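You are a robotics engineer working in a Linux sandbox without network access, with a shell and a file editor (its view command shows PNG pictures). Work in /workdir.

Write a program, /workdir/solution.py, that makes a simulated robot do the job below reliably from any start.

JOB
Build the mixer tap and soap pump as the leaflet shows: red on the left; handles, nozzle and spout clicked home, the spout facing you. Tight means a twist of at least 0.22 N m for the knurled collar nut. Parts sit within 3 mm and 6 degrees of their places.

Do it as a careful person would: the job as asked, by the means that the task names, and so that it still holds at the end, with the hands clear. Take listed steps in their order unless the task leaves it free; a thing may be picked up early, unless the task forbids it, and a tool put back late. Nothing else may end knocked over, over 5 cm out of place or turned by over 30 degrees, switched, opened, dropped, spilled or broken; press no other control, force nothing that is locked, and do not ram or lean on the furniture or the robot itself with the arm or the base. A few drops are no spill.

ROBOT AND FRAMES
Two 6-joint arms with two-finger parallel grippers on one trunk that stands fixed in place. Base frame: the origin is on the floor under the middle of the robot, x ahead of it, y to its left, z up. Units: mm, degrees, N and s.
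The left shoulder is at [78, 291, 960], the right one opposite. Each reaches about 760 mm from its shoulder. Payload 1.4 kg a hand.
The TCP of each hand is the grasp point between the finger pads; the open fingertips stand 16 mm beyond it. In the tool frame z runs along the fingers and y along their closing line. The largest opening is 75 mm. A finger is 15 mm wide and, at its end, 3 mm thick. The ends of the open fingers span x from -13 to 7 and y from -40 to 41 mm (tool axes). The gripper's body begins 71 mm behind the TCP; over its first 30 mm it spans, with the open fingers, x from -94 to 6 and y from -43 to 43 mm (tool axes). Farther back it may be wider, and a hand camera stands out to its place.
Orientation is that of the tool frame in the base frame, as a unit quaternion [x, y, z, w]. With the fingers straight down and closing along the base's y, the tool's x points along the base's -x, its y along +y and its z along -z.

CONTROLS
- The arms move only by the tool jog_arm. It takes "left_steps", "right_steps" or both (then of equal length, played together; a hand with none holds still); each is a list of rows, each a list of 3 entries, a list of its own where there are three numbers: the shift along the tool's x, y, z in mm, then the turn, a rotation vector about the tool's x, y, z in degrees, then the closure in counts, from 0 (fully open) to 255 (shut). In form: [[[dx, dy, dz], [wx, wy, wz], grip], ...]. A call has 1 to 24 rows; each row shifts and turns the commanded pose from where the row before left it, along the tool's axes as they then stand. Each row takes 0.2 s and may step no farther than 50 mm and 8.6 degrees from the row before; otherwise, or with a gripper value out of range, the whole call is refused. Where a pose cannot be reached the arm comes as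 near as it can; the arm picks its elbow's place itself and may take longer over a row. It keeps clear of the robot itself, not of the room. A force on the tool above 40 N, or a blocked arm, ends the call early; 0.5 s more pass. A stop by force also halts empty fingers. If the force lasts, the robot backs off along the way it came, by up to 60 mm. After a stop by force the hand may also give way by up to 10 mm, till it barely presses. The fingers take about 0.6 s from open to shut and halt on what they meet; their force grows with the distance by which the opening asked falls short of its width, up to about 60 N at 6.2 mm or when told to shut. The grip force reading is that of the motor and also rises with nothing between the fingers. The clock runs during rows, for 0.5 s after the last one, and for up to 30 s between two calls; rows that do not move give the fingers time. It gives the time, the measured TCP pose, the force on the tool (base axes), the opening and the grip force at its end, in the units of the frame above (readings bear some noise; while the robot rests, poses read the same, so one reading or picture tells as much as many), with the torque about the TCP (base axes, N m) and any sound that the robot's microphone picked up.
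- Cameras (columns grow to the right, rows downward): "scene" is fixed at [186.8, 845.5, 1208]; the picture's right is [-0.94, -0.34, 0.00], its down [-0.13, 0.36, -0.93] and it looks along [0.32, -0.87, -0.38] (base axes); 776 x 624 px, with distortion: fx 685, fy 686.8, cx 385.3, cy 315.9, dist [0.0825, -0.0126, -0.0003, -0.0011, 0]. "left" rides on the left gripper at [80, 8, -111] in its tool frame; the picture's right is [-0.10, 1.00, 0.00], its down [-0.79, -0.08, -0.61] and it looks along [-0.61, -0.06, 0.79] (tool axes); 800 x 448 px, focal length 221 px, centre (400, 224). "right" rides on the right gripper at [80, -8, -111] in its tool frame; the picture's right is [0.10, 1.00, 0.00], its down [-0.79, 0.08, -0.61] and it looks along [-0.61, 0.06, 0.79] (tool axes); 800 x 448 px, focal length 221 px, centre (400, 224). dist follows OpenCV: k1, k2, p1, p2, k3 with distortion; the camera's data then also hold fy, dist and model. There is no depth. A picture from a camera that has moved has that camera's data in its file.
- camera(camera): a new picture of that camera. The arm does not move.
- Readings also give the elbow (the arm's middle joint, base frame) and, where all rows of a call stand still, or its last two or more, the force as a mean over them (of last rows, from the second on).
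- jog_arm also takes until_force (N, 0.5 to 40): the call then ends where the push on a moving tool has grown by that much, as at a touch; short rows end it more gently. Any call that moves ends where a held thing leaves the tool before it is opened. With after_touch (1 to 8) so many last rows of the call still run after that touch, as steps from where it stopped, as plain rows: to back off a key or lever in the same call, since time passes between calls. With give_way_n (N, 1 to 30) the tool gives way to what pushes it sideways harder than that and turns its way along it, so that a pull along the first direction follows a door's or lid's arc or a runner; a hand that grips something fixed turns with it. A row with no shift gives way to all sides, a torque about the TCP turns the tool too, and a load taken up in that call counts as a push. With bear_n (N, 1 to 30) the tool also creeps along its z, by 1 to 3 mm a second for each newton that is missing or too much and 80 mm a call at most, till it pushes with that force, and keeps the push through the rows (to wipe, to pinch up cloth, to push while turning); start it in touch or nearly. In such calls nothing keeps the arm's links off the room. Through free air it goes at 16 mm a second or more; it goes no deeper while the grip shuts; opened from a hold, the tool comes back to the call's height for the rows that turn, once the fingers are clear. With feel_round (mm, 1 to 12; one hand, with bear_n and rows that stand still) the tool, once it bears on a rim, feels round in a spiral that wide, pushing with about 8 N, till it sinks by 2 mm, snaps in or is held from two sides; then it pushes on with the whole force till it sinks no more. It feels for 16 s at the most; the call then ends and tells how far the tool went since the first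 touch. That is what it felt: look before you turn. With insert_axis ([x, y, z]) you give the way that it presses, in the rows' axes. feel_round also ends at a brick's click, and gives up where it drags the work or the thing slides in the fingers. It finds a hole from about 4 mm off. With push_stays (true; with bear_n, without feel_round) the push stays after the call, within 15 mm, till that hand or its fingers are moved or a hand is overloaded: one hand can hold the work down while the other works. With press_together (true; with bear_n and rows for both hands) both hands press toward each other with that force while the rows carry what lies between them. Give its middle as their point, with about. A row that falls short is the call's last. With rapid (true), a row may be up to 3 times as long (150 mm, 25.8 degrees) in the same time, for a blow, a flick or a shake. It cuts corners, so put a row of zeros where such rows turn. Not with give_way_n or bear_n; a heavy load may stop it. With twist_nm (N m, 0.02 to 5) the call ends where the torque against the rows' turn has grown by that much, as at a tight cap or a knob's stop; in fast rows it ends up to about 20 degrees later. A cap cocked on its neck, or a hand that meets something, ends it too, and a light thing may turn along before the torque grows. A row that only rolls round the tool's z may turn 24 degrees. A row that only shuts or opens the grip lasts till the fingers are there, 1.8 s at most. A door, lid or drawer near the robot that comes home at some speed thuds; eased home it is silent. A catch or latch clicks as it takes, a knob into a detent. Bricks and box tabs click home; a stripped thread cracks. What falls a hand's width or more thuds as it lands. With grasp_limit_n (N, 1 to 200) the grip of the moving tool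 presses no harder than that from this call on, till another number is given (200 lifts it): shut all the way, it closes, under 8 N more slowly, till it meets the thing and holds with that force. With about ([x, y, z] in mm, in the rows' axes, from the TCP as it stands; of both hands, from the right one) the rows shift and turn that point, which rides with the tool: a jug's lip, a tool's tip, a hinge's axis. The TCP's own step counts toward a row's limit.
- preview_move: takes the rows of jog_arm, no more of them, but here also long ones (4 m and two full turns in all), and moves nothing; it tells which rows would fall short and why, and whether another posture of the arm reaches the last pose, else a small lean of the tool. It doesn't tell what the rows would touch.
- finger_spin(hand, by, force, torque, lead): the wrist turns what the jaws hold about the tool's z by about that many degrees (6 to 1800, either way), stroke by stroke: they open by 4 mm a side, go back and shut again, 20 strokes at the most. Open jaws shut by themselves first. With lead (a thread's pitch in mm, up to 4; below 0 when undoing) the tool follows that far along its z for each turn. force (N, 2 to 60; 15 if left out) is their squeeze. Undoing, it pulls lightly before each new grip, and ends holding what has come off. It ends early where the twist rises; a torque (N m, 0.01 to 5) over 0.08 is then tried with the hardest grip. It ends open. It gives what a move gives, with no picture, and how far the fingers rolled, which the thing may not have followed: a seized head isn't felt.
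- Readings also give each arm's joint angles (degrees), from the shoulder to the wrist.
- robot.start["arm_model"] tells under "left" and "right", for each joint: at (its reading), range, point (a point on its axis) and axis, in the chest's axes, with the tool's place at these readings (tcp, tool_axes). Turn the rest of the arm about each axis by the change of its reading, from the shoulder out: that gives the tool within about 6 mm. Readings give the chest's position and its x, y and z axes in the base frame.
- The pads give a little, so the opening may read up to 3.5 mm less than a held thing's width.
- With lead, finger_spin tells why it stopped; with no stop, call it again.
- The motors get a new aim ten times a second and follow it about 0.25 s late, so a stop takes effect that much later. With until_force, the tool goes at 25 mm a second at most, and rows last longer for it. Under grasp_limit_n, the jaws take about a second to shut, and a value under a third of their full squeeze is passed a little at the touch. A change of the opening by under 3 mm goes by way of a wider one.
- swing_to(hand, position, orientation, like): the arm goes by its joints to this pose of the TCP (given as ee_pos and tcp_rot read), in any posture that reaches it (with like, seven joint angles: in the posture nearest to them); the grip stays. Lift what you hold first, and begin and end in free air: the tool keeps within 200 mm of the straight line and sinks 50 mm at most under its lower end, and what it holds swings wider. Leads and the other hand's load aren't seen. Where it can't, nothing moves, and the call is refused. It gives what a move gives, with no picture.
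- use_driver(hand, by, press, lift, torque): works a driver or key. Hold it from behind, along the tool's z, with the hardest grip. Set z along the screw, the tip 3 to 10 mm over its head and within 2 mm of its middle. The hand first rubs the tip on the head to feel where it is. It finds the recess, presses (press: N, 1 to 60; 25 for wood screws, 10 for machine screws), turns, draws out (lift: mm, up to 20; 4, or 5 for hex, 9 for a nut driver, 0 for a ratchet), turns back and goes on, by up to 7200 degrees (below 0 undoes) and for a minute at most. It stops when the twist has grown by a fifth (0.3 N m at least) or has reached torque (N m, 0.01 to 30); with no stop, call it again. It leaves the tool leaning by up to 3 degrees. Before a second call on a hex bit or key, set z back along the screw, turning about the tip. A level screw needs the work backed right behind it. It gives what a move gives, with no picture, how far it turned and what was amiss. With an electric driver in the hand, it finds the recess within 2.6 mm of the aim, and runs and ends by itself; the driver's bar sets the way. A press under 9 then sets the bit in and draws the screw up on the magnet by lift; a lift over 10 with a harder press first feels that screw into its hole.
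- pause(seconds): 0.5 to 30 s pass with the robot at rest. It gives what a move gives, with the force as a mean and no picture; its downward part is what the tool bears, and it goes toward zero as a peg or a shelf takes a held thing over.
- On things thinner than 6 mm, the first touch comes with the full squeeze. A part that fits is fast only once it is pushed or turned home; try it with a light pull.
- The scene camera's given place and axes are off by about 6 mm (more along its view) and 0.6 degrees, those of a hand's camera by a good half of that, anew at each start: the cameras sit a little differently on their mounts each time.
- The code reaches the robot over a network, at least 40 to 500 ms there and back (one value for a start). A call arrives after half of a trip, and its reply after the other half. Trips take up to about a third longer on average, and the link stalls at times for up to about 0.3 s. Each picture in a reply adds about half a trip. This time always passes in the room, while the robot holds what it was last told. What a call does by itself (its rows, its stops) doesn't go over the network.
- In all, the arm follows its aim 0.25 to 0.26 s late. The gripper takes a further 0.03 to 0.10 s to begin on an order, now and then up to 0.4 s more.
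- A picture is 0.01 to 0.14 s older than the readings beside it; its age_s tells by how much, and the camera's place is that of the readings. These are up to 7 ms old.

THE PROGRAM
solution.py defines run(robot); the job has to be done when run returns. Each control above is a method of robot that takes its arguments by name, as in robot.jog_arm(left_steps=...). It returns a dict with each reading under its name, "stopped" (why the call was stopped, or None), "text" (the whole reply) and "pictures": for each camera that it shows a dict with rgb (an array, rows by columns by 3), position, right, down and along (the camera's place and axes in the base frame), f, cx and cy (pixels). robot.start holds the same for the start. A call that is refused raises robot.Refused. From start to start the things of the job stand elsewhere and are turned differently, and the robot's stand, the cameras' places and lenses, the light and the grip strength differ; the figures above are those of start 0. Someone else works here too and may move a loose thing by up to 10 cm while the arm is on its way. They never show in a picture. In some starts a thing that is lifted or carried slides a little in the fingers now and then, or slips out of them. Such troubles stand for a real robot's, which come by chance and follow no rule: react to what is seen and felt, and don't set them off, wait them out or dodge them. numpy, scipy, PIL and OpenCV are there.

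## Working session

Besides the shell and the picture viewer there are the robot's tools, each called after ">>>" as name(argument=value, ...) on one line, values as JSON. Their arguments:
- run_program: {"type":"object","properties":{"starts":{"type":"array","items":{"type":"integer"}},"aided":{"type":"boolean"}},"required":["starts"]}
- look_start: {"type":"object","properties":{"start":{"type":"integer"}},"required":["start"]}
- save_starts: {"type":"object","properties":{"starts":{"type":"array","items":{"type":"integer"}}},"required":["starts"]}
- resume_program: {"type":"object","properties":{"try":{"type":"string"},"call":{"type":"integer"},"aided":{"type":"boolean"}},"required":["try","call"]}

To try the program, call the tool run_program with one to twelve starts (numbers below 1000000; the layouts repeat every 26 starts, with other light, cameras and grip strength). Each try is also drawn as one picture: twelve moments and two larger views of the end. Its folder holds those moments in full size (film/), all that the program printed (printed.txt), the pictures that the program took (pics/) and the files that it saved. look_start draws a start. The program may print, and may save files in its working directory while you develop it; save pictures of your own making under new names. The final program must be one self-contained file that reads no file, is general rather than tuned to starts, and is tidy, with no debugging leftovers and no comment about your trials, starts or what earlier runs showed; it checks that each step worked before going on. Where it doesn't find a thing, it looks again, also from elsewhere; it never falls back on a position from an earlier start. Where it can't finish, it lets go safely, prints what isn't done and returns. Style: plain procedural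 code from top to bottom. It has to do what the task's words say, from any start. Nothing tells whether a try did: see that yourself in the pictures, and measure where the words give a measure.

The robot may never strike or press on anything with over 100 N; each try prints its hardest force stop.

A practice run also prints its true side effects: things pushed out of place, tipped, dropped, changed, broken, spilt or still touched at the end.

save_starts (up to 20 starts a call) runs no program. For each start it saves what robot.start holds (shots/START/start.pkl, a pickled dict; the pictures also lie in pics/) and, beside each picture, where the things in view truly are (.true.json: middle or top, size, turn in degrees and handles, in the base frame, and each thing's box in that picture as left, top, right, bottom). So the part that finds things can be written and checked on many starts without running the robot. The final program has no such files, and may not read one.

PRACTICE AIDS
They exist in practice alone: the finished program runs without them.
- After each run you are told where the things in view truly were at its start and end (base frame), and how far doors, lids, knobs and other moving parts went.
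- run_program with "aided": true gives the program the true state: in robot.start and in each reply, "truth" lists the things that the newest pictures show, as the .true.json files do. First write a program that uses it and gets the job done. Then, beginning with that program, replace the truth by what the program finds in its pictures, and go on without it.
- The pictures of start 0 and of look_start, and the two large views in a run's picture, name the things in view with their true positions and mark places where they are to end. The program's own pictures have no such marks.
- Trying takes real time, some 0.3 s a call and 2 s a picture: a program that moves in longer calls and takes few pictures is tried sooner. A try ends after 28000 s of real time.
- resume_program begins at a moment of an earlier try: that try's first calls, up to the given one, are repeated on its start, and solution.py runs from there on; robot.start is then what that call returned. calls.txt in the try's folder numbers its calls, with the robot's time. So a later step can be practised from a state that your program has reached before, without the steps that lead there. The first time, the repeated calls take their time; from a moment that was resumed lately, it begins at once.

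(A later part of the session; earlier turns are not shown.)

```bash
cd /workdir/runs; ls | tail -14; grep -n "STEP spout$" -A60 032_start71/log.txt | cut -c1-220 | head -110
```

```text
031_start61
031_start62
031_start63
031_start67
032_start71
032_start72
032_start73
032_start74
032_start75
032_start76
032_start77
032_start83
032_start86
032_start90
1402:STEP spout
1403-PLAN spout right True [ -27.36 -290.01  -59.01] -> [ 0.  0. 30.] hold 0 tilt 40 headings [-40, 40] lean 0
1404-   travel [-293.11  331.18  232.29] (24, array([44., 44.]), np.float64(44.0), np.float64(232.0))
1405-  901 l 1775.9 [-292.5  332.9  232.1] h22 t15.3 lag [-1.1  1.2  0.5] F [-0.1, -0.7, -0.8] M [0.03, -0.02, -0.01] w 0.1 37.5   
1406-   travel [ -23.42 -293.32  170.33] (13, array([22., 39.]), np.float64(22.0), np.float64(185.0))
1407-  902 r 1778.7 [ -25.6 -293.7  171.3] h-40 t28.0 lag [ 0.7 -1.6 -1.6] F [1.3, -0.4, 0.5] M [-0.02, -0.03, 0.02] w 46.1 0.1   
1408-  903 r 1779.8 [ -25.6 -293.8  171.2] h-40 t28.0 lag [ 0.7 -1.7 -1.5] F [0.68, 0.21, 0.28] M [0.03, -0.02, 0.01] w 46.1 0.0   
1409-   locate spout [-0.    2.03 -3.25] 0.67
1410-   travel [ -56.28 -267.33   94.71] (7, array([28., 31.]), np.float64(22.0), np.float64(170.0))
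1411-  905 r 1782.2 [ -57.9 -267.1   94.9] h-40 t38.0 lag [ 1.  -0.9 -1. ] F [1.7, 1.0, -0.4] M [-0.01, -0.01, 0.02] w 46.1 0.1   
1412-  906 r 1784.5 [ -45.1 -278.5   73.3] h-40 t38.2 lag [ 0.8 -1.3 -0.9] F [-0.87, -0.3, 0.45] M [0.02, 0.05, 0.02] w 46.1 0.1   
1413-   locate spout [-0.   -1.67  1.12] 0.63
1414-  908 r 1786.9 [ -26.7 -292.1   46. ] h-40 t38.0 lag [ 0.  -1.2 -2.4] F [-0.18, -0.08, 0.44] M [-0.03, 0.01, -0.03] w 46.1 0.0   
1415-  909 r 1790.5 [ -26.6 -291.9   44.4] h-40 t38.1 lag [ 1.2 -1.1 -1.1] F [-0.1, 0.01, 0.09] M [-0.01, 0.05, 0.01] w 17.9 5.3 {'grasp_limit_n': 7}  
1416-  910 r 1791.7 [ -26.6 -291.7   44.3] h-40 t38.1 lag [ 1.3 -0.9 -1.2] F [-0.55, 0.15, -0.02] M [-0.03, -0.02, -0.05] w 17.8 24.7 {'grasp_limit_n': 25}  
1417-  911 r 1792.7 [ -26.5 -291.9   44.5] h-40 t38.0 lag [ 1.  -1.  -1.2] F [-0.47, 0.22, -0.19] M [-0.01, -0.05, -0.07] w 17.3 53.0 {'grasp_limit_n': 200}  
1418-  912 r 1796.0 [ -25.8 -291.7  104.1] h-40 t37.4 lag [ 2.1 -0.6  1. ] F [0.9, 0.2, -2.7] M [0.05, 0.04, 0.0] w 17.3 53.8 {'until_force': 22}  
1419-   travel [ -4.4   -3.75 200.58] (17, array([19., 24.]), np.float64(19.0), np.float64(215.0))
1420-  913 r 1800.7 [-11.8  -9.2 198.1] h40 t37.8 lag [ 8.6  0.4 -3.9] F [0.1, 0.9, 5.7] M [-0.27, 0.35, -0.02] w 17.4 52.9   
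1421-   watch 0.76 [-171.46  190.17  225.45] 36
1422-   travel [-34.92 187.88 215.25] (16, array([44., 44.]), np.float64(44.0), np.float64(232.0))
1423-  914 l 1803.7 [-35.3 189.6 218.3] h0 t50.3 lag [-1.8  1.7 -2.3] F [1.2, -0.4, 0.6] M [-0.03, 0.02, 0.01] w 0.1 37.4   
1424-  915 l 1804.8 [-35.3 189.6 218.1] h0 t50.2 lag [-1.7  1.7 -2.1] F [-0.21, 0.28, 0.22] M [-0.04, -0.01, 0.04] w 0.1 37.9   
1425-  916 r 1806.8 [-12.5  -9.5 182.2] h40 t36.8 lag [13.2  0.4  0.1] F [1.19, 0.32, -0.79] M [-0.13, 0.19, -0.02] w 17.3 52.7   
1426-   tap right [-0.27  0.07 -0.3   1.53 -3.42 -1.93] 0.44
1427-   tap left [-0.53 -0.1  -0.17  0.88 -2.89 -1.43] 0.46
1428-   held [ 0.09  7.42  0.42  1.82  0.33 -8.23] [0.38 0.27] at [-22.9  -17.72  68.76] [7.73 6.98]
1429-   miss [ -0.29  10.47   0.   -28.92   1.41 -10.54]
1430-  919 r 1814.6 [-13.1 -12.5 185.7] h39 t44.3 lag [25.7  0.1 -3.2] F [-2.06, -1.83, -0.95] M [-0.25, 0.39, 0.0] w 17.3 52.6   
1431-   tap right [-0.1  -0.05 -0.31  1.58 -3.29 -2.64] 0.47
1432-   tap left [-0.39 -0.11 -0.18  0.86 -2.36 -1.29] 0.43
1433-   held [ 0.11  8.45  0.62  0.22 -0.04 -7.45] [0.44 0.26] at [-24.71 -19.97  65.91] [9.   7.06]
1434-   miss [  0.47  11.51  -0.   -31.76   0.81 -13.39]
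1435-MISHAP the spout sits askew in the fingers 921
1436-  922 r 1820.5 [-12.9 -11.6 184.9] h39 t44.6 lag [25.8  0.6 -2.2] F [-1.39, -1.25, -0.24] M [-0.3, 0.28, -0.01] w 17.3 52.9   
1437-   travel [-293.11  331.18  232.29] (16, array([44., 44.]), np.float64(44.0), np.float64(232.0))
1438-  923 l 1823.4 [-292.3  331.4  232.2] h22 t15.1 lag [-0.8 -0.1  0.3] F [0.5, -0.9, -0.7] M [0.03, -0.01, 0.01] w 0.1 37.6   
1439-  924 r 1824.9 [ -4.3  -6.4 212.1] h39 t47.7 lag [12.3 -0.5 -0.3] F [-2.0, -0.5, -2.8] M [-0.1, 0.08, 0.0] w 17.3 52.7 {'until_force': 22}  
1440-   travel [-201.67   38.31   73.72] (14, array([21., 25.]), np.float64(21.0), np.float64(221.0))
1441-  925 r 1831.8 [-194.6   41.1   71.2] h59 t56.1 lag [-1.  -4.9  6.4] F [0.7, 0.3, -0.7] M [-0.07, 0.07, 0.03] w 17.3 53.5   
1442-  926 r 1833.4 [-190.7   45.7   57. ] h59 t57.8 lag [-9.1 -5.6  8. ] F [-0.85, -1.42, 3.82] M [-0.21, 0.12, 0.0] w 17.3 53.0   
1443-  927 r 1835.1 [-189.5   47.9   56.5] h59 t58.6 lag [-13.   -5.4   8.5] F [-1.39, -1.51, 5.3] M [-0.27, 0.17, -0.05] w 17.3 52.8   
1444-  928 r 1836.1 [-189.3   48.4   57.3] h59 t58.8 lag [-12.6  -5.4   9.4] F [0.8, 1.1, 0.0] M [0.01, 0.01, -0.01] w 17.3 53.5   
1445-  929 r 1837.6 [-190.4   47.8   56.6] h59 t58.6 lag [-11.3  -4.7   9. ] F [0.16, -0.04, -0.26] M [0.04, 0.01, 0.01] w 31.0 0.0   
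1446-  930 r 1839.6 [-208.    19.1   72.8] h59 t58.3 lag [-7.7 -4.5  9.3] F [0.22, 0.47, -0.6] M [0.01, -0.01, 0.01] w 31.0 0.1   
1447-PLAN spout right True [-178.74   63.52  -65.  ] -> [ 0.  0. 30.] hold 0 tilt 40 headings [60, 40] lean 0
1448-   travel [-183.44   55.26  164.22] (15, array([30., 26.]), np.float64(26.0), np.float64(209.0))
1449-  931 r 1844.2 [-182.9   54.2  165.2] h60 t30.0 lag [ 0.  -1.  -1.1] F [0.0, 0.8, 0.4] M [0.0, -0.01, -0.02] w 31.0 0.1   
1450-  932 r 1845.4 [-182.    54.   164.4] h61 t29.9 lag [ 0.2 -1.9 -0.3] F [-0.75, -0.82, -0.45] M [0.0, 0.01, -0.01] w 46.5 0.0   
1451-   locate spout [ 2.81 -5.53  2.8 ] 0.13
1452-MISHAP the spout was not where it had been 933
1453-LOOK ['spout'] [-180.   75.  -53.]
1454-   travel [-285.28 -411.18  193.23] (25, array([20., 44.]), np.float64(20.0), np.float64(193.0))
1455-  934 r 1850.0 [-280.5 -412.6  192.5] h-18 t15.3 lag [-4.5  0.4  2.2] F [0.9, -0.6, 0.4] M [0.04, -0.03, -0.03] w 46.5 0.1   
1456-   travel [-197.65   82.82   17.65] (19, array([44., 44.]), np.float64(24.0), np.float64(232.0))
1457-  935 l 1853.3 [-196.6   82.8   20.4] h-31 t45.2 lag [-2.5  0.6 -1.4] F [-0.3, -0.6, 1.1] M [0.0, 0.02, 0.03] w 0.1 37.5   
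1458-  936 l 1854.7 [-196.6   82.7   19.9] h-31 t45.2 lag [-2.2  0.5 -1. ] F [0.08, -0.08, 0.24] M [0.02, 0.0, 0.01] w 75.0 0.2   
1459-   berth spout 0.0 0.039769573218504016
1460-   seat spout 0.0 30.0
1461-LOOK ['spout'] [-210.  225.  -53.]
1462-   travel [-174.09  218.53   10.5 ] (13, array([44., 44.]), np.float64(30.0), np.float64(18.0))
```

```bash
cd /workdir/runs; grep -n "STEP blue handle" -A40 032_start74/log.txt | cut -c1-200 | head -60; cat /workdir/dev/src/d_motion.py
```

```text
1014:STEP blue handle
1015-PLAN blue handle left False [ 84.04 173.82 -65.  ] -> [-153.    0.  -65.] hold 0 tilt 30 headings [20, -60] lean 0
1016-   travel [-310.3  -369.91  214.49] (25, array([44., 44.]), np.float64(44.0), np.float64(214.0))
1017-  700 r 1234.3 [-309.9 -367.3  215.9] h-23 t14.7 lag [ 0.   2.6 -1.5] F [-0.5, 0.4, -1.7] M [-0.03, 0.01, 0.0] w 0.0 42.6   
1018-   travel [ 87.27 174.99  13.87] (10, array([20., 22.]), np.float64(20.0), np.float64(140.0))
1019-  701 l 1236.7 [ 86.1 174.2  17.3] h20 t30.1 lag [-0.4 -0.1 -3.7] F [0.1, -0.1, 0.8] M [0.02, 0.02, -0.03] w 75.2 0.1   
1020-  702 l 1237.7 [ 86.2 174.6  16.1] h20 t30.0 lag [-0.1  0.1 -2.5] F [-1.0, 0.23, 0.0] M [-0.01, 0.02, 0.03] w 75.2 0.1   
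1021-   locate handle [0.96 2.96 3.61] 0.43
1022-   travel [ 80.61 174.99  14.09] (2, array([22., 27.]), np.float64(22.0), np.float64(14.0))
1023-  704 l 1239.3 [ 80.2 174.8  14.8] h20 t29.8 lag [ 0.1 -0.  -0.8] F [3.0, 0.3, -0.4] M [-0.01, 0.01, -0.06] w 75.2 0.1   
1024-  705 l 1241.3 [ 81.  175.6  -5.8] h21 t30.0 lag [-1.5  0.4 -1.5] F [0.09, 0.02, 0.04] M [-0.01, 0.02, 0.04] w 75.2 0.1   
1025-   locate handle [-0.3  -0.88 -2.89] 0.41
1026-  707 l 1243.3 [ 81.8 172.2 -36.2] h20 t30.4 lag [-2.1 -1.1 -1.4] F [-2.14, 0.64, 2.17] M [-0.11, -0.25, 0.0] w 75.1 0.1   
1027-  708 l 1245.7 [ 79.9 173.  -38.4] h20 t29.9 lag [ 0.1  0.4 -0.2] F [-0.77, 0.31, 0.82] M [-0.02, -0.01, 0.01] w 65.4 6.7 {'grasp_limit_n': 7}  
1028-  709 l 1246.6 [ 79.9 172.8 -38.5] h20 t29.8 lag [ 0.2  0.2 -0.3] F [-1.36, 0.83, 0.29] M [-0.02, -0.01, 0.02] w 65.5 24.8 {'grasp_limit_n': 25}  
1029-  710 l 1247.7 [ 80.  173.6 -38.5] h20 t29.9 lag [-0.1  0.9  0. ] F [0.86, -0.17, 0.97] M [-0.01, 0.0, -0.02] w 65.3 54.2 {'grasp_limit_n': 200}  
1030-  711 l 1249.7 [ 78.8 174.   -4.5] h20 t29.9 lag [1.2 1.7 0.4] F [2.0, -0.7, -1.2] M [0.02, -0.01, -0.01] w 65.3 54.0 {'until_force': 22}  
1031-   travel [-156.58    6.07  -13.21] (17, array([24., 25.]), np.float64(24.0), np.float64(16.0))
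1032-  712 l 1254.2 [-158.2    8.2  -13.7] h-60 t29.7 lag [ 2.6 -0.2 -0.8] F [-0.8, 0.3, -0.8] M [0.01, 0.02, 0.03] w 65.3 53.4   
1033-  713 l 1256.0 [-157.8    7.1  -30.7] h-60 t29.7 lag [ 0.2 -0.4 -2.9] F [-0.01, -0.26, -0.13] M [0.0, 0.02, 0.0] w 65.3 53.6   
1034-  714 l 1257.6 [-157.6    8.2  -36.2] h-60 t29.6 lag [ 1.8  0.3 -1.6] F [-0.32, 0.08, 0.05] M [0.03, 0.01, -0.02] w 65.3 53.3   
1035-  715 l 1259.2 [-157.7    7.5  -39.2] h-60 t29.7 lag [ 1.1 -0.2 -1.8] F [-0.37, 0.32, -0.18] M [-0.02, 0.02, 0.01] w 65.3 53.5   
1036-  716 l 1261.0 [-158.1    7.3  -41.3] h-60 t29.7 lag [-0.5 -0.7 -5.2] F [-3.48, 3.76, 11.62] M [0.01, 0.12, -0.04] w 65.3 53.4   
1037-  717 l 1262.0 [-157.8    6.7  -40.5] h-60 t29.8 lag [ 0.3 -0.7 -2.1] F [-1.1, 1.3, 3.8] M [-0.01, 0.05, -0.02] w 65.3 53.7   
1038-  718 l 1263.4 [-156.2    5.8  -39.9] h-60 t30.2 lag [-1.4  0.1 -1.8] F [-0.32, 0.4, 1.53] M [0.01, 0.01, 0.0] w 74.8 0.1   
1039-  719 l 1265.2 [-156.6    5.8  -12.3] h-60 t30.3 lag [-0.1 -0.2  0.3] F [0.38, -0.14, -0.93] M [-0.02, -0.02, 0.01] w 74.8 0.1   
1040-PLAN blue handle right True [-154.59    1.33  -65.  ] -> [  0. -75.  76.] hold 0 tilt 30 headings [30, 0] lean 0
1041-   travel [-263.7   354.13  226.77] (23, array([16., 44.]), np.float64(16.0), np.float64(227.0))
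1042-  720 l 1269.1 [-264.4  353.4  226.5] h16 t15.1 lag [ 0.9 -0.4  0.1] F [0.2, 0.0, -1.1] M [-0.02, -0.02, 0.01] w 74.8 0.0   
1043-   travel [-117.01   23.12   13.87] (26, array([44., 20.]), np.float64(20.0), np.float64(214.0))
1044-  721 r 1273.0 [-118.7   25.    15.9] h30 t10.0 lag [ 0.   2.5 -2.1] F [-2.2, -2.0, -0.6] M [0.03, -0.01, 0.0] w 0.0 42.6   
1045-  722 r 1274.4 [-119.5   24.6   15. ] h30 t9.6 lag [ 1.1  2.6 -1.4] F [0.42, 0.53, -0.22] M [-0.01, -0.02, 0.01] w 75.1 0.1   
1046-   locate handle [0.03 0.47 3.97] 0.48
1047-   travel [-159.82    1.95   13.93] (10, array([16., 40.]), np.float64(16.0), np.float64(14.0))
1048-  724 r 1276.9 [-161.2    3.1   12.4] h30 t29.5 lag [1.2 1.8 1. ] F [1.1, 0.5, -1.1] M [0.02, -0.02, -0.01] w 75.1 0.1   
1049-  725 r 1278.9 [-161.2    2.8   -8. ] h30 t29.5 lag [ 0.6  1.4 -0.4] F [-0.47, -0.77, 0.42] M [0.01, 0.04, 0.02] w 75.1 0.0   
1050-   locate handle [-0.11  1.24 -0.56] 0.43
1051-  727 r 1281.0 [-160.8    2.   -36.2] h30 t30.0 lag [ 1.4  2.8 -0.2] F [0.3, 0.2, 0.44] M [-0.02, 0.01, -0.02] w 75.1 0.0   
1052-  728 r 1283.1 [-159.     2.7  -35.4] h30 t30.6 lag [-0.6  2.4  0. ] F [-0.05, 0.04, 1.8] M [-0.01, 0.02, -0.03] w 65.8 6.9 {'grasp_limit_n': 7}  
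1053-  729 r 1284.0 [-158.8    2.9  -35.3] h30 t30.3 lag [-0.8  2.5  0.2] F [-1.11, -0.83, 0.99] M [-0.01, -0.02, -0.02] w 65.2 24.9 {'grasp_limit_n': 25}  
1054-  730 r 1285.0 [-158.9    2.9  -35.4] h30 t30.4 lag [-0.7  2.5  0.1] F [-0.58, -0.73, 2.43] M [0.02, 0.0, 0.02] w 64.9 53.6 {'grasp_limit_n': 200}  


# ---------------------------------------------------------------- moving and looking

def read_pose(reply, hand):
    return pose(reply[hand + '_ee_pos'], Rotation.from_quat(reply[hand + '_tcp_rot']).as_matrix())


def as_true(hand, T):
    return true_pose(hand, inverse(inv(STATE[hand]['stand']) @ T))


def tool(hand):
    """Where the tool is now."""
    return as_true(hand, read_pose(STATE['reply'], hand))


def opening(hand):
    return STATE['reply'][hand + '_gripper_width']


def closure(width):
    return int(round(np.clip(255 * (1 - width / 75), 0, 255)))


def between(A, B, mm, degrees):
    """Poses on the straight way from A to B, at most so far apart."""
    rest = gap(A, B)
    count = int(np.ceil(max(np.linalg.norm(rest[3:]) / mm, np.linalg.norm(rest[:3]) / degrees, 1e-6)))
    return [A @ nudge(rest * (i + 1) / count) for i in range(count)]


def jog(hand, poses, grip=None, still=0, **options):
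    """Plays one row for each pose, then some rows that stand still. Gives the last reply."""
    arm = STATE[hand]
    arm['grip'] = arm['grip'] if grip is None else grip
    rows = []
    for T in poses:
        T = arm['stand'] @ forward(joints_for(hand, T))
        for T in between(arm['command'], T, 48, 8.4):
            step = gap(arm['command'], T)
            rows.append([step[3:].tolist(), step[:3].tolist(), arm['grip']])
            arm['command'] = T
    rows += [[[0, 0, 0], [0, 0, 0], arm['grip']]] * still
    for first in range(0, len(rows), 24):
        STATE['reply'] = STATE['robot'].jog_arm(**{hand + '_steps': rows[first:first + 24]}, **options)
        note(hand, options)  #D
        STATE['sounds'] += re.findall('snap|pop|crack', STATE['reply']['text'])
        if STATE['reply']['stopped'] or 'out of reach' in STATE['reply']['text']:
            arm['command'] = read_pose(STATE['reply'], hand)
            break
    return STATE['reply']


def move(hand, *targets, mm=35, degrees=7, **options):
    """Goes in straight lines through the targets, slowing down before the last."""
    poses = [as_true(hand, STATE[hand]['command'])]
    for target in targets:
        poses += between(poses[-1], target, mm, degrees)
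    if len(poses) > 2:
        poses.insert(-1, poses[-2] @ nudge(0.7 * gap(poses[-2], poses[-1])))
    return jog(hand, poses[1:], **options)


def commanded(hand):
    return as_true(hand, STATE[hand]['command'])


def settle(hand, T, rise=10):
    """Comes down to a pose with every joint arriving from the same side, so that friction and play repeat."""
    start = true_pose(hand, joints_for(hand, shifted(T, Z * rise)) + [0.6, 0, 0, 0, -1, 1])
    way = between(commanded(hand), start, 15, 5)
    return jog(hand, way + [start, shifted(T, Z * 0.6 * rise), shifted(T, Z * 0.2 * rise), T], still=2)


def look(hand):
    picture = STATE['robot'].camera(camera=hand)['pictures'][hand]
    view = dict(make_view(hand, picture, opening(hand)), other_arm=clouds_of(arm_shape(OTHER[hand])))
    keep(view, picture)  #D
    return view
```

```bash
cd /workdir/runs/032_start71; ls | head; ls pics | tail -150 | head -30; sed -n 1462,1700p log.txt | grep -E "hunch|FOUND|MISHAP|LOOK" | cut -c1-170 | head -50; cat /workdir/dev/src/h_grips.py; grep -n "spout" /workdir/dev/src/b_*.py
```

```text
calls.txt
film
film.png
log.txt
mark_bearings.pkl
mark_blue_cartridge.pkl
mark_blue_handle.pkl
mark_left_collar_nut.pkl
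mark_left_shroud.pkl
mark_red_cartridge.pkl
696_right.json
696_right.png
698_left.json
698_left.png
700_right.json
700_right.png
702_left.json
702_left.png
703_right.json
703_right.png
705_left.json
705_left.png
706_right.json
706_right.png
718_left.json
718_left.png
719_right.json
719_right.png
723_left.json
723_left.png
726_left.json
726_left.png
736_left.json
736_left.png
737_right.json
737_right.png
739_left.json
739_left.png
740_right.json
740_right.png
   hunch 1149 [-123.06   70.25  -52.64] spout/90 0.44 spout/90 0.44
   hunch 2248 [ 82.11 247.71 -52.64] spout/90 0.36 spout/90 0.32
LOOK ['spout'] [-123.06   70.25  -52.64]
   hunch 1863 [126.71 229.71 -52.64] spout/90 0.42 spout/90 0.35
LOOK ['spout'] [126.71 229.71 -52.64]
LOOK ['spout'] [  0.   0. 133.]
LOOK ['spout'] [  0.   0. 133.]
LOOK ['spout'] [ 60. -45. -53.]
LOOK ['spout'] [ 90. -75. -53.]
LOOK ['spout'] [  30. -225.  -53.]
LOOK ['spout'] [ 60.  15. -53.]
LOOK ['spout'] [  60. -105.  -53.]
LOOK ['spout'] [-210. -255.  -53.]
LOOK ['spout'] [  90. -225.  -53.]
LOOK ['spout'] [ 90. -15. -53.]
LOOK ['spout'] [-30. 315. -53.]
LOOK ['spout'] [ -30. -345.  -53.]
LOOK ['spout'] [  30. -285.  -53.]
LOOK ['spout'] [ 32. -93.  12.]
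LOOK ['spout'] [  60. -255.  -53.]
LOOK ['spout'] [ 120. -345.  -53.]
LOOK ['spout'] [  60. -195.  -53.]
LOOK ['spout'] [  90. -375.  -53.]
LOOK ['spout'] [ 120. -195.  -53.]
LOOK ['spout'] [ 60.  75. -53.]
FOUND spout [ 0.  0. 34.] tilt 0 yaw -45 tint 0.00
MISHAP the spout was not where it had been 968
LOOK ['spout'] [32. -3. 12.]
LOOK ['spout'] [-60.  15. -53.]
   hunch 687 [-136.3    78.56  -52.64] spout/90 0.83 spout/90 0.38
   hunch 735 [127.02 241.05 -52.64] spout/90 0.35 spout/90 0.29
LOOK ['spout'] [-136.3    78.56  -52.64]
   hunch 858 [ 30.4  186.14 -52.64] spout/90 0.38 spout/90 0.06
   hunch 735 [127.02 241.05 -52.64] spout/90 0.35 spout/90 0.29
LOOK ['spout'] [  0.   0. 157.]
   hunch 858 [ 30.4  186.14 -52.64] spout/90 0.38 spout/90 0.06
   hunch 735 [127.02 241.05 -52.64] spout/90 0.35 spout/90 0.29
LOOK ['spout'] [ 30.4  186.14 -52.64]
LOOK ['spout'] [ 60. -15. -53.]
LOOK ['spout'] [ 90. -45. -53.]
LOOK ['spout'] [ 60. -75. -53.]
LOOK ['spout'] [  32. -123.   12.]
LOOK ['spout'] [ 90.  15. -53.]
LOOK ['spout'] [  90. -105.  -53.]
LOOK ['spout'] [ 60.  45. -53.]
LOOK ['spout'] [  60. -195.  -53.]
LOOK ['spout'] [  90. -225.  -53.]
LOOK ['spout'] [  60. -135.  -53.]
LOOK ['spout'] [   0. -225.  -53.]
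LOOK ['spout'] [-120.  285.  -53.]


# ---------------------------------------------------------------- choosing grips
# The grips on a part are listed by hold, tilt and side. A table of values has -inf for those that will not do.

PAD, TILTS = np.array([0.5, 0, 14]), np.arange(-180, 180, 5)


def grips_of(part):
    """The tool's poses in the part's frame for all grips, and their values as far as the part itself goes."""
    if part['kind'] not in STATE['grips']:
        poses = np.array([pose(axes=spin(Z, ANY)) @ pose((h['ahead'], 0, h['height']), aim(h['skew'], TILTS))[:, None]
                          @ pose(Z * h['depth'] - PAD) for h in part['holds']])
        values, step = np.full(poses.shape[:3], -np.inf), part['period'] // 10
        for i, h in enumerate(part['holds']):
            balls, radii = hand_balls('left', h['width'] + 5)
            for side in h['sides'][h['sides'] < part['period']] // 10:
                gaps = distances(apply_each(poses[i, :, side], balls), part['shape'], 65.0)
                free = np.all(gaps - radii > np.where(radii > 0, 4, 1.5), 1)
                if part['kind'] == 'spout':
                    open_fingers = hand_balls('left', wide(h))[0][radii == 0]
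                    free &= distances(apply_each(poses[i, :, side], open_fingers), SPOUT, 65.0).min(1) > 13
                values[i, free, side::step] = h['merit']
        STATE['grips'][part['kind']] = poses, values
    return STATE['grips'][part['kind']]


def wide(h):
    return min(75, h['width'] + h['play'])


def ease(hand, part, T, lift, among=True, margin=0.5):
    """How well the hand can work with each grip on the part at pose T, and a lift above it."""
    grips, values = grips_of(part)
    values, room = np.where(among, values, -np.inf), things(part)
    for h, grips_here, values_here in zip(part['holds'], grips, values):
        listed = values_here > -np.inf
        poses = T @ grips_here[listed]
        slope = np.degrees(np.arcsin(np.abs(poses[:, 2, 1]).clip(0, 1)))
        tilt = np.degrees(np.arctan2(-poses[:, 2, 0], -poses[:, 2, 2]))
        off = np.abs(wrap(heading_of(poses[:, :3, 1]) - 90 - outward(hand, poses[:, :3, 3])))
        value = np.where((slope < 22) & (np.abs(tilt - 12.5) < 59) & (off < 92),
                         -np.abs(tilt - 30) / 4 - off / 15 - slope / 2, -np.inf)
        for up in (0, lift):
            if np.any(value > -np.inf):
                value[value > -np.inf] += np.where(reachable(hand, shifted(poses[value > -np.inf], Z * up), 33), 0, -np.inf)
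        for up, rough in ((30, True), (3, False)):
            if np.any(value > -np.inf):
                points, radii = hand_at(hand, poses[value > -np.inf], wide(h), rough=rough)
                gaps = distances(points + Z * up, room, 65.0) - radii
                over = points[..., 2] - radii - TABLE
                fingers = gaps[:, radii == 0].min(1)
                rest = np.minimum(gaps, over)[:, radii > 0].min(1)
                free = (fingers > margin) & (rest > 4) & (over[:, radii == 0].min(1) > 1)
                value[value > -np.inf] += np.where(free, np.minimum(fingers, 8) / 2 + np.minimum(rest, 20) / 4, -np.inf)
        values_here[listed] += value
    return values


def ease_at_seat(hand, part, seat, lift):
    """The ease of the grips that leave the part free to go in, the arm room to steer it and the other hand a view."""
    poses = seat @ grips_of(part)[0]
    free = np.zeros(poses.shape[:3], bool)
    free[0, (TILTS >= 15) & (TILTS <= part['steepest'])] = True
    for yaw in (-15, 15) if part['period'] > 10 else ():
        free[free] = reachable(hand, swung(shifted(poses[free], Z * lift), seat[:3, 3], yaw))
    outward_by = SIDE[hand] * wrap(heading_of(poses[..., :3, 1]) - 90)
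    return ease(hand, part, seat, lift, free) - np.maximum(outward_by + 10, 0) / 4


def folded(part, values):
    """For each grip, the best value among the grips that the part's symmetry makes alike."""
    step = part['period'] // 10
    return np.tile(values.reshape(*values.shape[:2], -1, step).max(2), 36 // step)


def best_grip(part, starts, ends, T):
    """The grip that is best in both hands' tables for two poses: value, hand, grip and the part's second pose."""
    totals = {hand: starts[hand] + folded(part, ends[hand]) for hand in SIDE}
    hand = max(SIDE, key=lambda h: totals[h].max())
    grip = np.unravel_index(totals[hand].argmax(), totals[hand].shape)
    turns = np.arange(0, 360, part['period'])
    by = turns[np.argmax(ends[hand][grip[:2]][(grip[2] + turns // 10) % 36])]
    return totals[hand].max(), hand, grip, T @ pose(axes=turn(Z * by))


def free_spots(part):
    """Some places on the table in front of the deck, those with the most room first."""
    spots = grid(np.arange(-195, -109, 21), np.arange(-200, 251, 25), [TABLE])
    values = np.minimum(distances(spots + Z * 10, things(part)), 90) - np.abs(spots[:, 1]) / 10 - np.abs(spots[:, 0] + 160) / 10
    for _ in range(9):
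        spot = spots[values.argmax()]
        values[np.linalg.norm(spots - spot, axis=1) < 55] = -np.inf
        yield spot


def stopovers(part):
    """Batches of places at which to let go of the part, with the poses that it then falls into; upright ones first."""
    spots = list(free_spots(part))
    for axes, slack in part['rests']:
        for lean in [lean for lean in (0, 10, 20, 30, 40, 60, 75, 85) if lean <= slack]:
            ways = [Y] if not lean else [Y, -Y, X, -X] if part['period'] == 360 else [Y, -Y] if axes[2, 2] < 0.999 else [Y]
            yield [[(resting(part, turn(Z * yaw) @ turn(way * lean) @ axes, spot), resting(part, turn(Z * yaw) @ axes, spot))
                    for way in ways for yaw in yaws_of(part, turn(way * lean) @ axes, 30)] for spot in spots]


def has_room(part, T):
    """Whether the part is clear of other things and of the table's edge at a pose."""
    points = np.vstack(clouds_at(part, T))
    return distances(points, things(part)).min() > 14 and points[:, 0].min() > -240


def relay(part, starts, ends=None):
    """The best move to a stopover from which the part can go on: hand, grip and pose; or None."""
    usable = {hand: folded(part, starts[hand]) > -np.inf for hand in SIDE}
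    for batches in stopovers(part):
        best = (-np.inf,)
        for count, batch in enumerate(batches):
            for T, fallen in batch:
                value, *step = best_grip(part, starts, {h: ease(h, part, T, 30, usable[h]) for h in SIDE}, T)
                if value + 30 > best[0] and has_room(part, T):
                    if ends:
                        among = {h: fallen[2, 2] < 0.999 or folded(part, ends[h]) > -np.inf for h in SIDE}
                        there = {h: ease(h, part, fallen, part['lift'] + 15, among[h]) for h in SIDE}
                        choice = max(np.sum(folded(part, there[h]).max((0, 2)) > -np.inf) for h in SIDE)
                        value += max(best_grip(part, there, ends, T)[0], choice - 150)
                    best = max(best, (value, *step), key=lambda option: option[0])
            if best[0] > 35 - 12 * count:
                break
        if best[0] > -np.inf:
            return best[1:]


def plan(part, goal, lift, whim, direct):
    """The next move of a part on its way to a goal: the hand, its grip, where to put it and whether that is the goal.

    Whim is how much chance goes into the choice, so that a failed move is not simply repeated. None if no grip fits.
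    The spout is turned afterwards, so it may go in pointing any way.
    """
    turns = ANY if part['kind'] == 'spout' else ANY[:1]
    tables = {hand: np.array([ease_at_seat(hand, part, swung(goal, goal[:3, 3], by), lift) - abs(wrap(by)) / 25
                              for by in turns]) for hand in SIDE}
    ends = {hand: tables[hand].max(0) for hand in SIDE}
    for margin in (3, 0.5):
        starts = {hand: ease(hand, part, part['pose'], part['lift'] + 15, margin=margin)
                  + whim * STATE['chance'].random(ends[hand].shape) for hand in SIDE}
        value, hand, grip, place = best_grip(part, starts, ends, goal)
        if direct and value > -np.inf:
            return hand, grip, swung(place, goal[:3, 3], turns[tables[hand][(..., *grip)].argmax()]), True
        step = relay(part, starts, ends) if max(starts[hand].max() for hand in SIDE) > -np.inf else None
        if step:
            return *step, False
/workdir/dev/src/b_tparts.py:73:    'spout': kind_of(SPOUT, 97, [hold(97, 17.8, play=28, depth=5)], [(X * 90, 10), (X * -90, 10)],
```

```bash
cd /workdir/runs/032_start71; ls pics | sed -n '/^9[0-3]/p' | grep png; python3 - <<'E'
from PIL import Image
import glob
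fs=sorted(glob.glob('pics/9[0-3]*.png'))
print(fs)
fs=[f for f in fs if 917<=int(f[5:8])<=937][:6]
W=Image.new('RGB',(1600,448*3))
for i,f in enumerate(fs): W.paste(Image.open(f).convert('RGB'),(800*(i%2),448*(i//2)))
W.save('/tmp/s71.png')
E
sed -n 1700,2100p log.txt | grep -E "hunch|FOUND|MISHAP|LOOK|PLAN|locate" | cut -c1-170 | head -40; sed -n 60,80p /workdir/dev/src/b_tparts.py; grep -n "^SPOUT" -A8 /workdir/dev/src/b_tparts.py
```

```text
900_left.png
901_right.png
903_left.png
904_right.png
911_left.png
912_right.png
916_left.png
919_left.png
937_right.png
['pics/900_left.png', 'pics/901_right.png', 'pics/903_left.png', 'pics/904_right.png', 'pics/911_left.png', 'pics/912_right.png', 'pics/916_left.png', 'pics/919_left.png', 'pics/937_right.png']
LOOK ['spout'] [ 60. 105. -53.]
LOOK ['spout'] [120. 345. -53.]
LOOK ['spout'] [ 120. -195.  -53.]
LOOK ['spout'] [-150. -495.  -53.]
LOOK ['spout'] [  90. -165.  -53.]
LOOK ['spout'] [ -30. -255.  -53.]
LOOK ['spout'] [  0. 375. -53.]
LOOK ['spout'] [-240. -465.  -53.]
LOOK ['spout'] [ 210. -255.  -53.]
LOOK ['spout'] [ 60. -15. -53.]
LOOK ['spout'] [32. -3. 12.]
LOOK ['spout'] [ 90. -45. -53.]
LOOK ['spout'] [ 90.  15. -53.]
LOOK ['spout'] [ 60. -75. -53.]
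LOOK ['spout'] [ 60.  45. -53.]
LOOK ['spout'] [  90. -105.  -53.]
LOOK ['spout'] [  60. -135.  -53.]
LOOK ['spout'] [ 60. 105. -53.]
LOOK ['spout'] [  90. -165.  -53.]
LOOK ['spout'] [ 210. -255.  -53.]
LOOK ['spout'] [ 60.  15. -53.]
LOOK ['spout'] [ 60. -45. -53.]
LOOK ['spout'] [ 90. -15. -53.]
LOOK ['spout'] [32. 57. 12.]
   hunch 444 [-162.     62.67  -52.64] spout/90 0.39 spout/90 0.35
LOOK ['spout'] [-162.     62.67  -52.64]
LOOK ['spout'] [ 90. -75. -53.]
LOOK ['spout'] [32. -3. 12.]
LOOK ['spout'] [  60. -105.  -53.]
LOOK ['spout'] [ 90.  45. -53.]
LOOK ['spout'] [  90. -135.  -53.]
LOOK ['spout'] [  60. -195.  -53.]
LOOK ['spout'] [ 60.  75. -53.]
LOOK ['spout'] [  90. -255.  -53.]
LOOK ['spout'] [-150.  285.  -53.]
LOOK ['spout'] [ 120. -105.  -53.]
LOOK ['spout'] [ 120. -285.  -53.]
LOOK ['spout'] [  30. -225.  -53.]
LOOK ['spout'] [ -30. -405.  -53.]
LOOK ['spout'] [ 32. -93.  12.]
    'cartridge': kind_of(CARTRIDGE, 14, [hold(35.5, 14.4), hold(12, 23.8, merit=-4)],
                         [(Y * 0, 20), (Y * 90, 20)], count=2, brass=True),
    'nut': kind_of(NUT, 7, [hold(9.5, 42.4), hold(4.7, 42.4)], FLAT_RESTS, count=2, brass=True),
    'shroud': kind_of(SHROUD, 16, [hold(11.5, 48.8)], FLAT_RESTS, count=2),
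    'ring': kind_of(RING, 7, [hold(9.5, 42.2), hold(3.6, 42.2)], FLAT_RESTS),
    'bush': kind_of(BUSH, 22, [hold(33, 34), hold(10, 24.4, merit=-2)], [(Y * 0, 20), (Y * 80, 30), (Y * 180, 0)]),
    'handle': kind_of(HANDLE, 17, [hold(16.5, 65.4, ANY[::9]), *KNOB_HOLDS],
                      [(Y * 0, 85), (Y * 180, 0), ((X + Y) * 29, 0), ((X + Y) * 97, 0)], count=2, period=90),
    'nozzle': kind_of(NOZZLE, 13, [hold(12.5, 25), hold(5, 25, merit=-3)],
                      [(Y * 0, 30), ((90, 9, -9), 20), ((-90, 9, 9), 20), (Y * 180, 0)], period=360),
    'flange': kind_of(FLANGE, 26, [hold(39.5, 29), hold(10, 23, merit=-2)],
                      [(Y * 0, 10), (Y * 68.5, 20), (Y * 115, 10), (Y * 180, 0)], steepest=60, berth=(-70, 0, 8)),
    'pump': kind_of(PUMP, 45, [hold(60.5, 25.2)], [(Y * 82, 20)], lift=70, steepest=65, berth=(0, 0, 8)),
    'spout': kind_of(SPOUT, 97, [hold(97, 17.8, play=28, depth=5)], [(X * 90, 10), (X * -90, 10)],
                     period=360, lift=62, steepest=70, berth=(74, 0, 6), lean=2),
    'rack': kind_of(RACK, 20, [], [(Y * 0, 0)], period=360),
}


def new_part(kind, T):
    return dict(KINDS[kind], kind=kind, pose=T, tint=0.0, in_hole=False, built=False)
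26:SPOUT = joined(turned([(6.6, 2.8), (8.4, 5), (8.4, 45), (12.4, 45), (12.4, 49)],
27-                      [(6.6, 2.8), (8.4, 11.1), (8.4, 19), (12.4, 45), (12.4, 49)]),
28-               rod([[0, 0, 49], *ARCH, [110.8, 0, 140]], [8.9] * 15),
29-               placed(turned([(10.3, 126), (10.3, 140)], [(10.3, 126), (10.3, 140)]), pose(X * 110.8)))
30-RACK = joined(block((-98, -28, 8), (-42, 28, 30.8)), block((-28, -28, 8), (28, 28, 61)),
31-              block((46, -28, 8), (102, 28, 50.6)), box((-102, -32, 0), (106, 32, 8)), box((-15, -56, 0), (15, 56, 4)))
32-
33-ANY = np.arange(0, 360, 10)
34-
```

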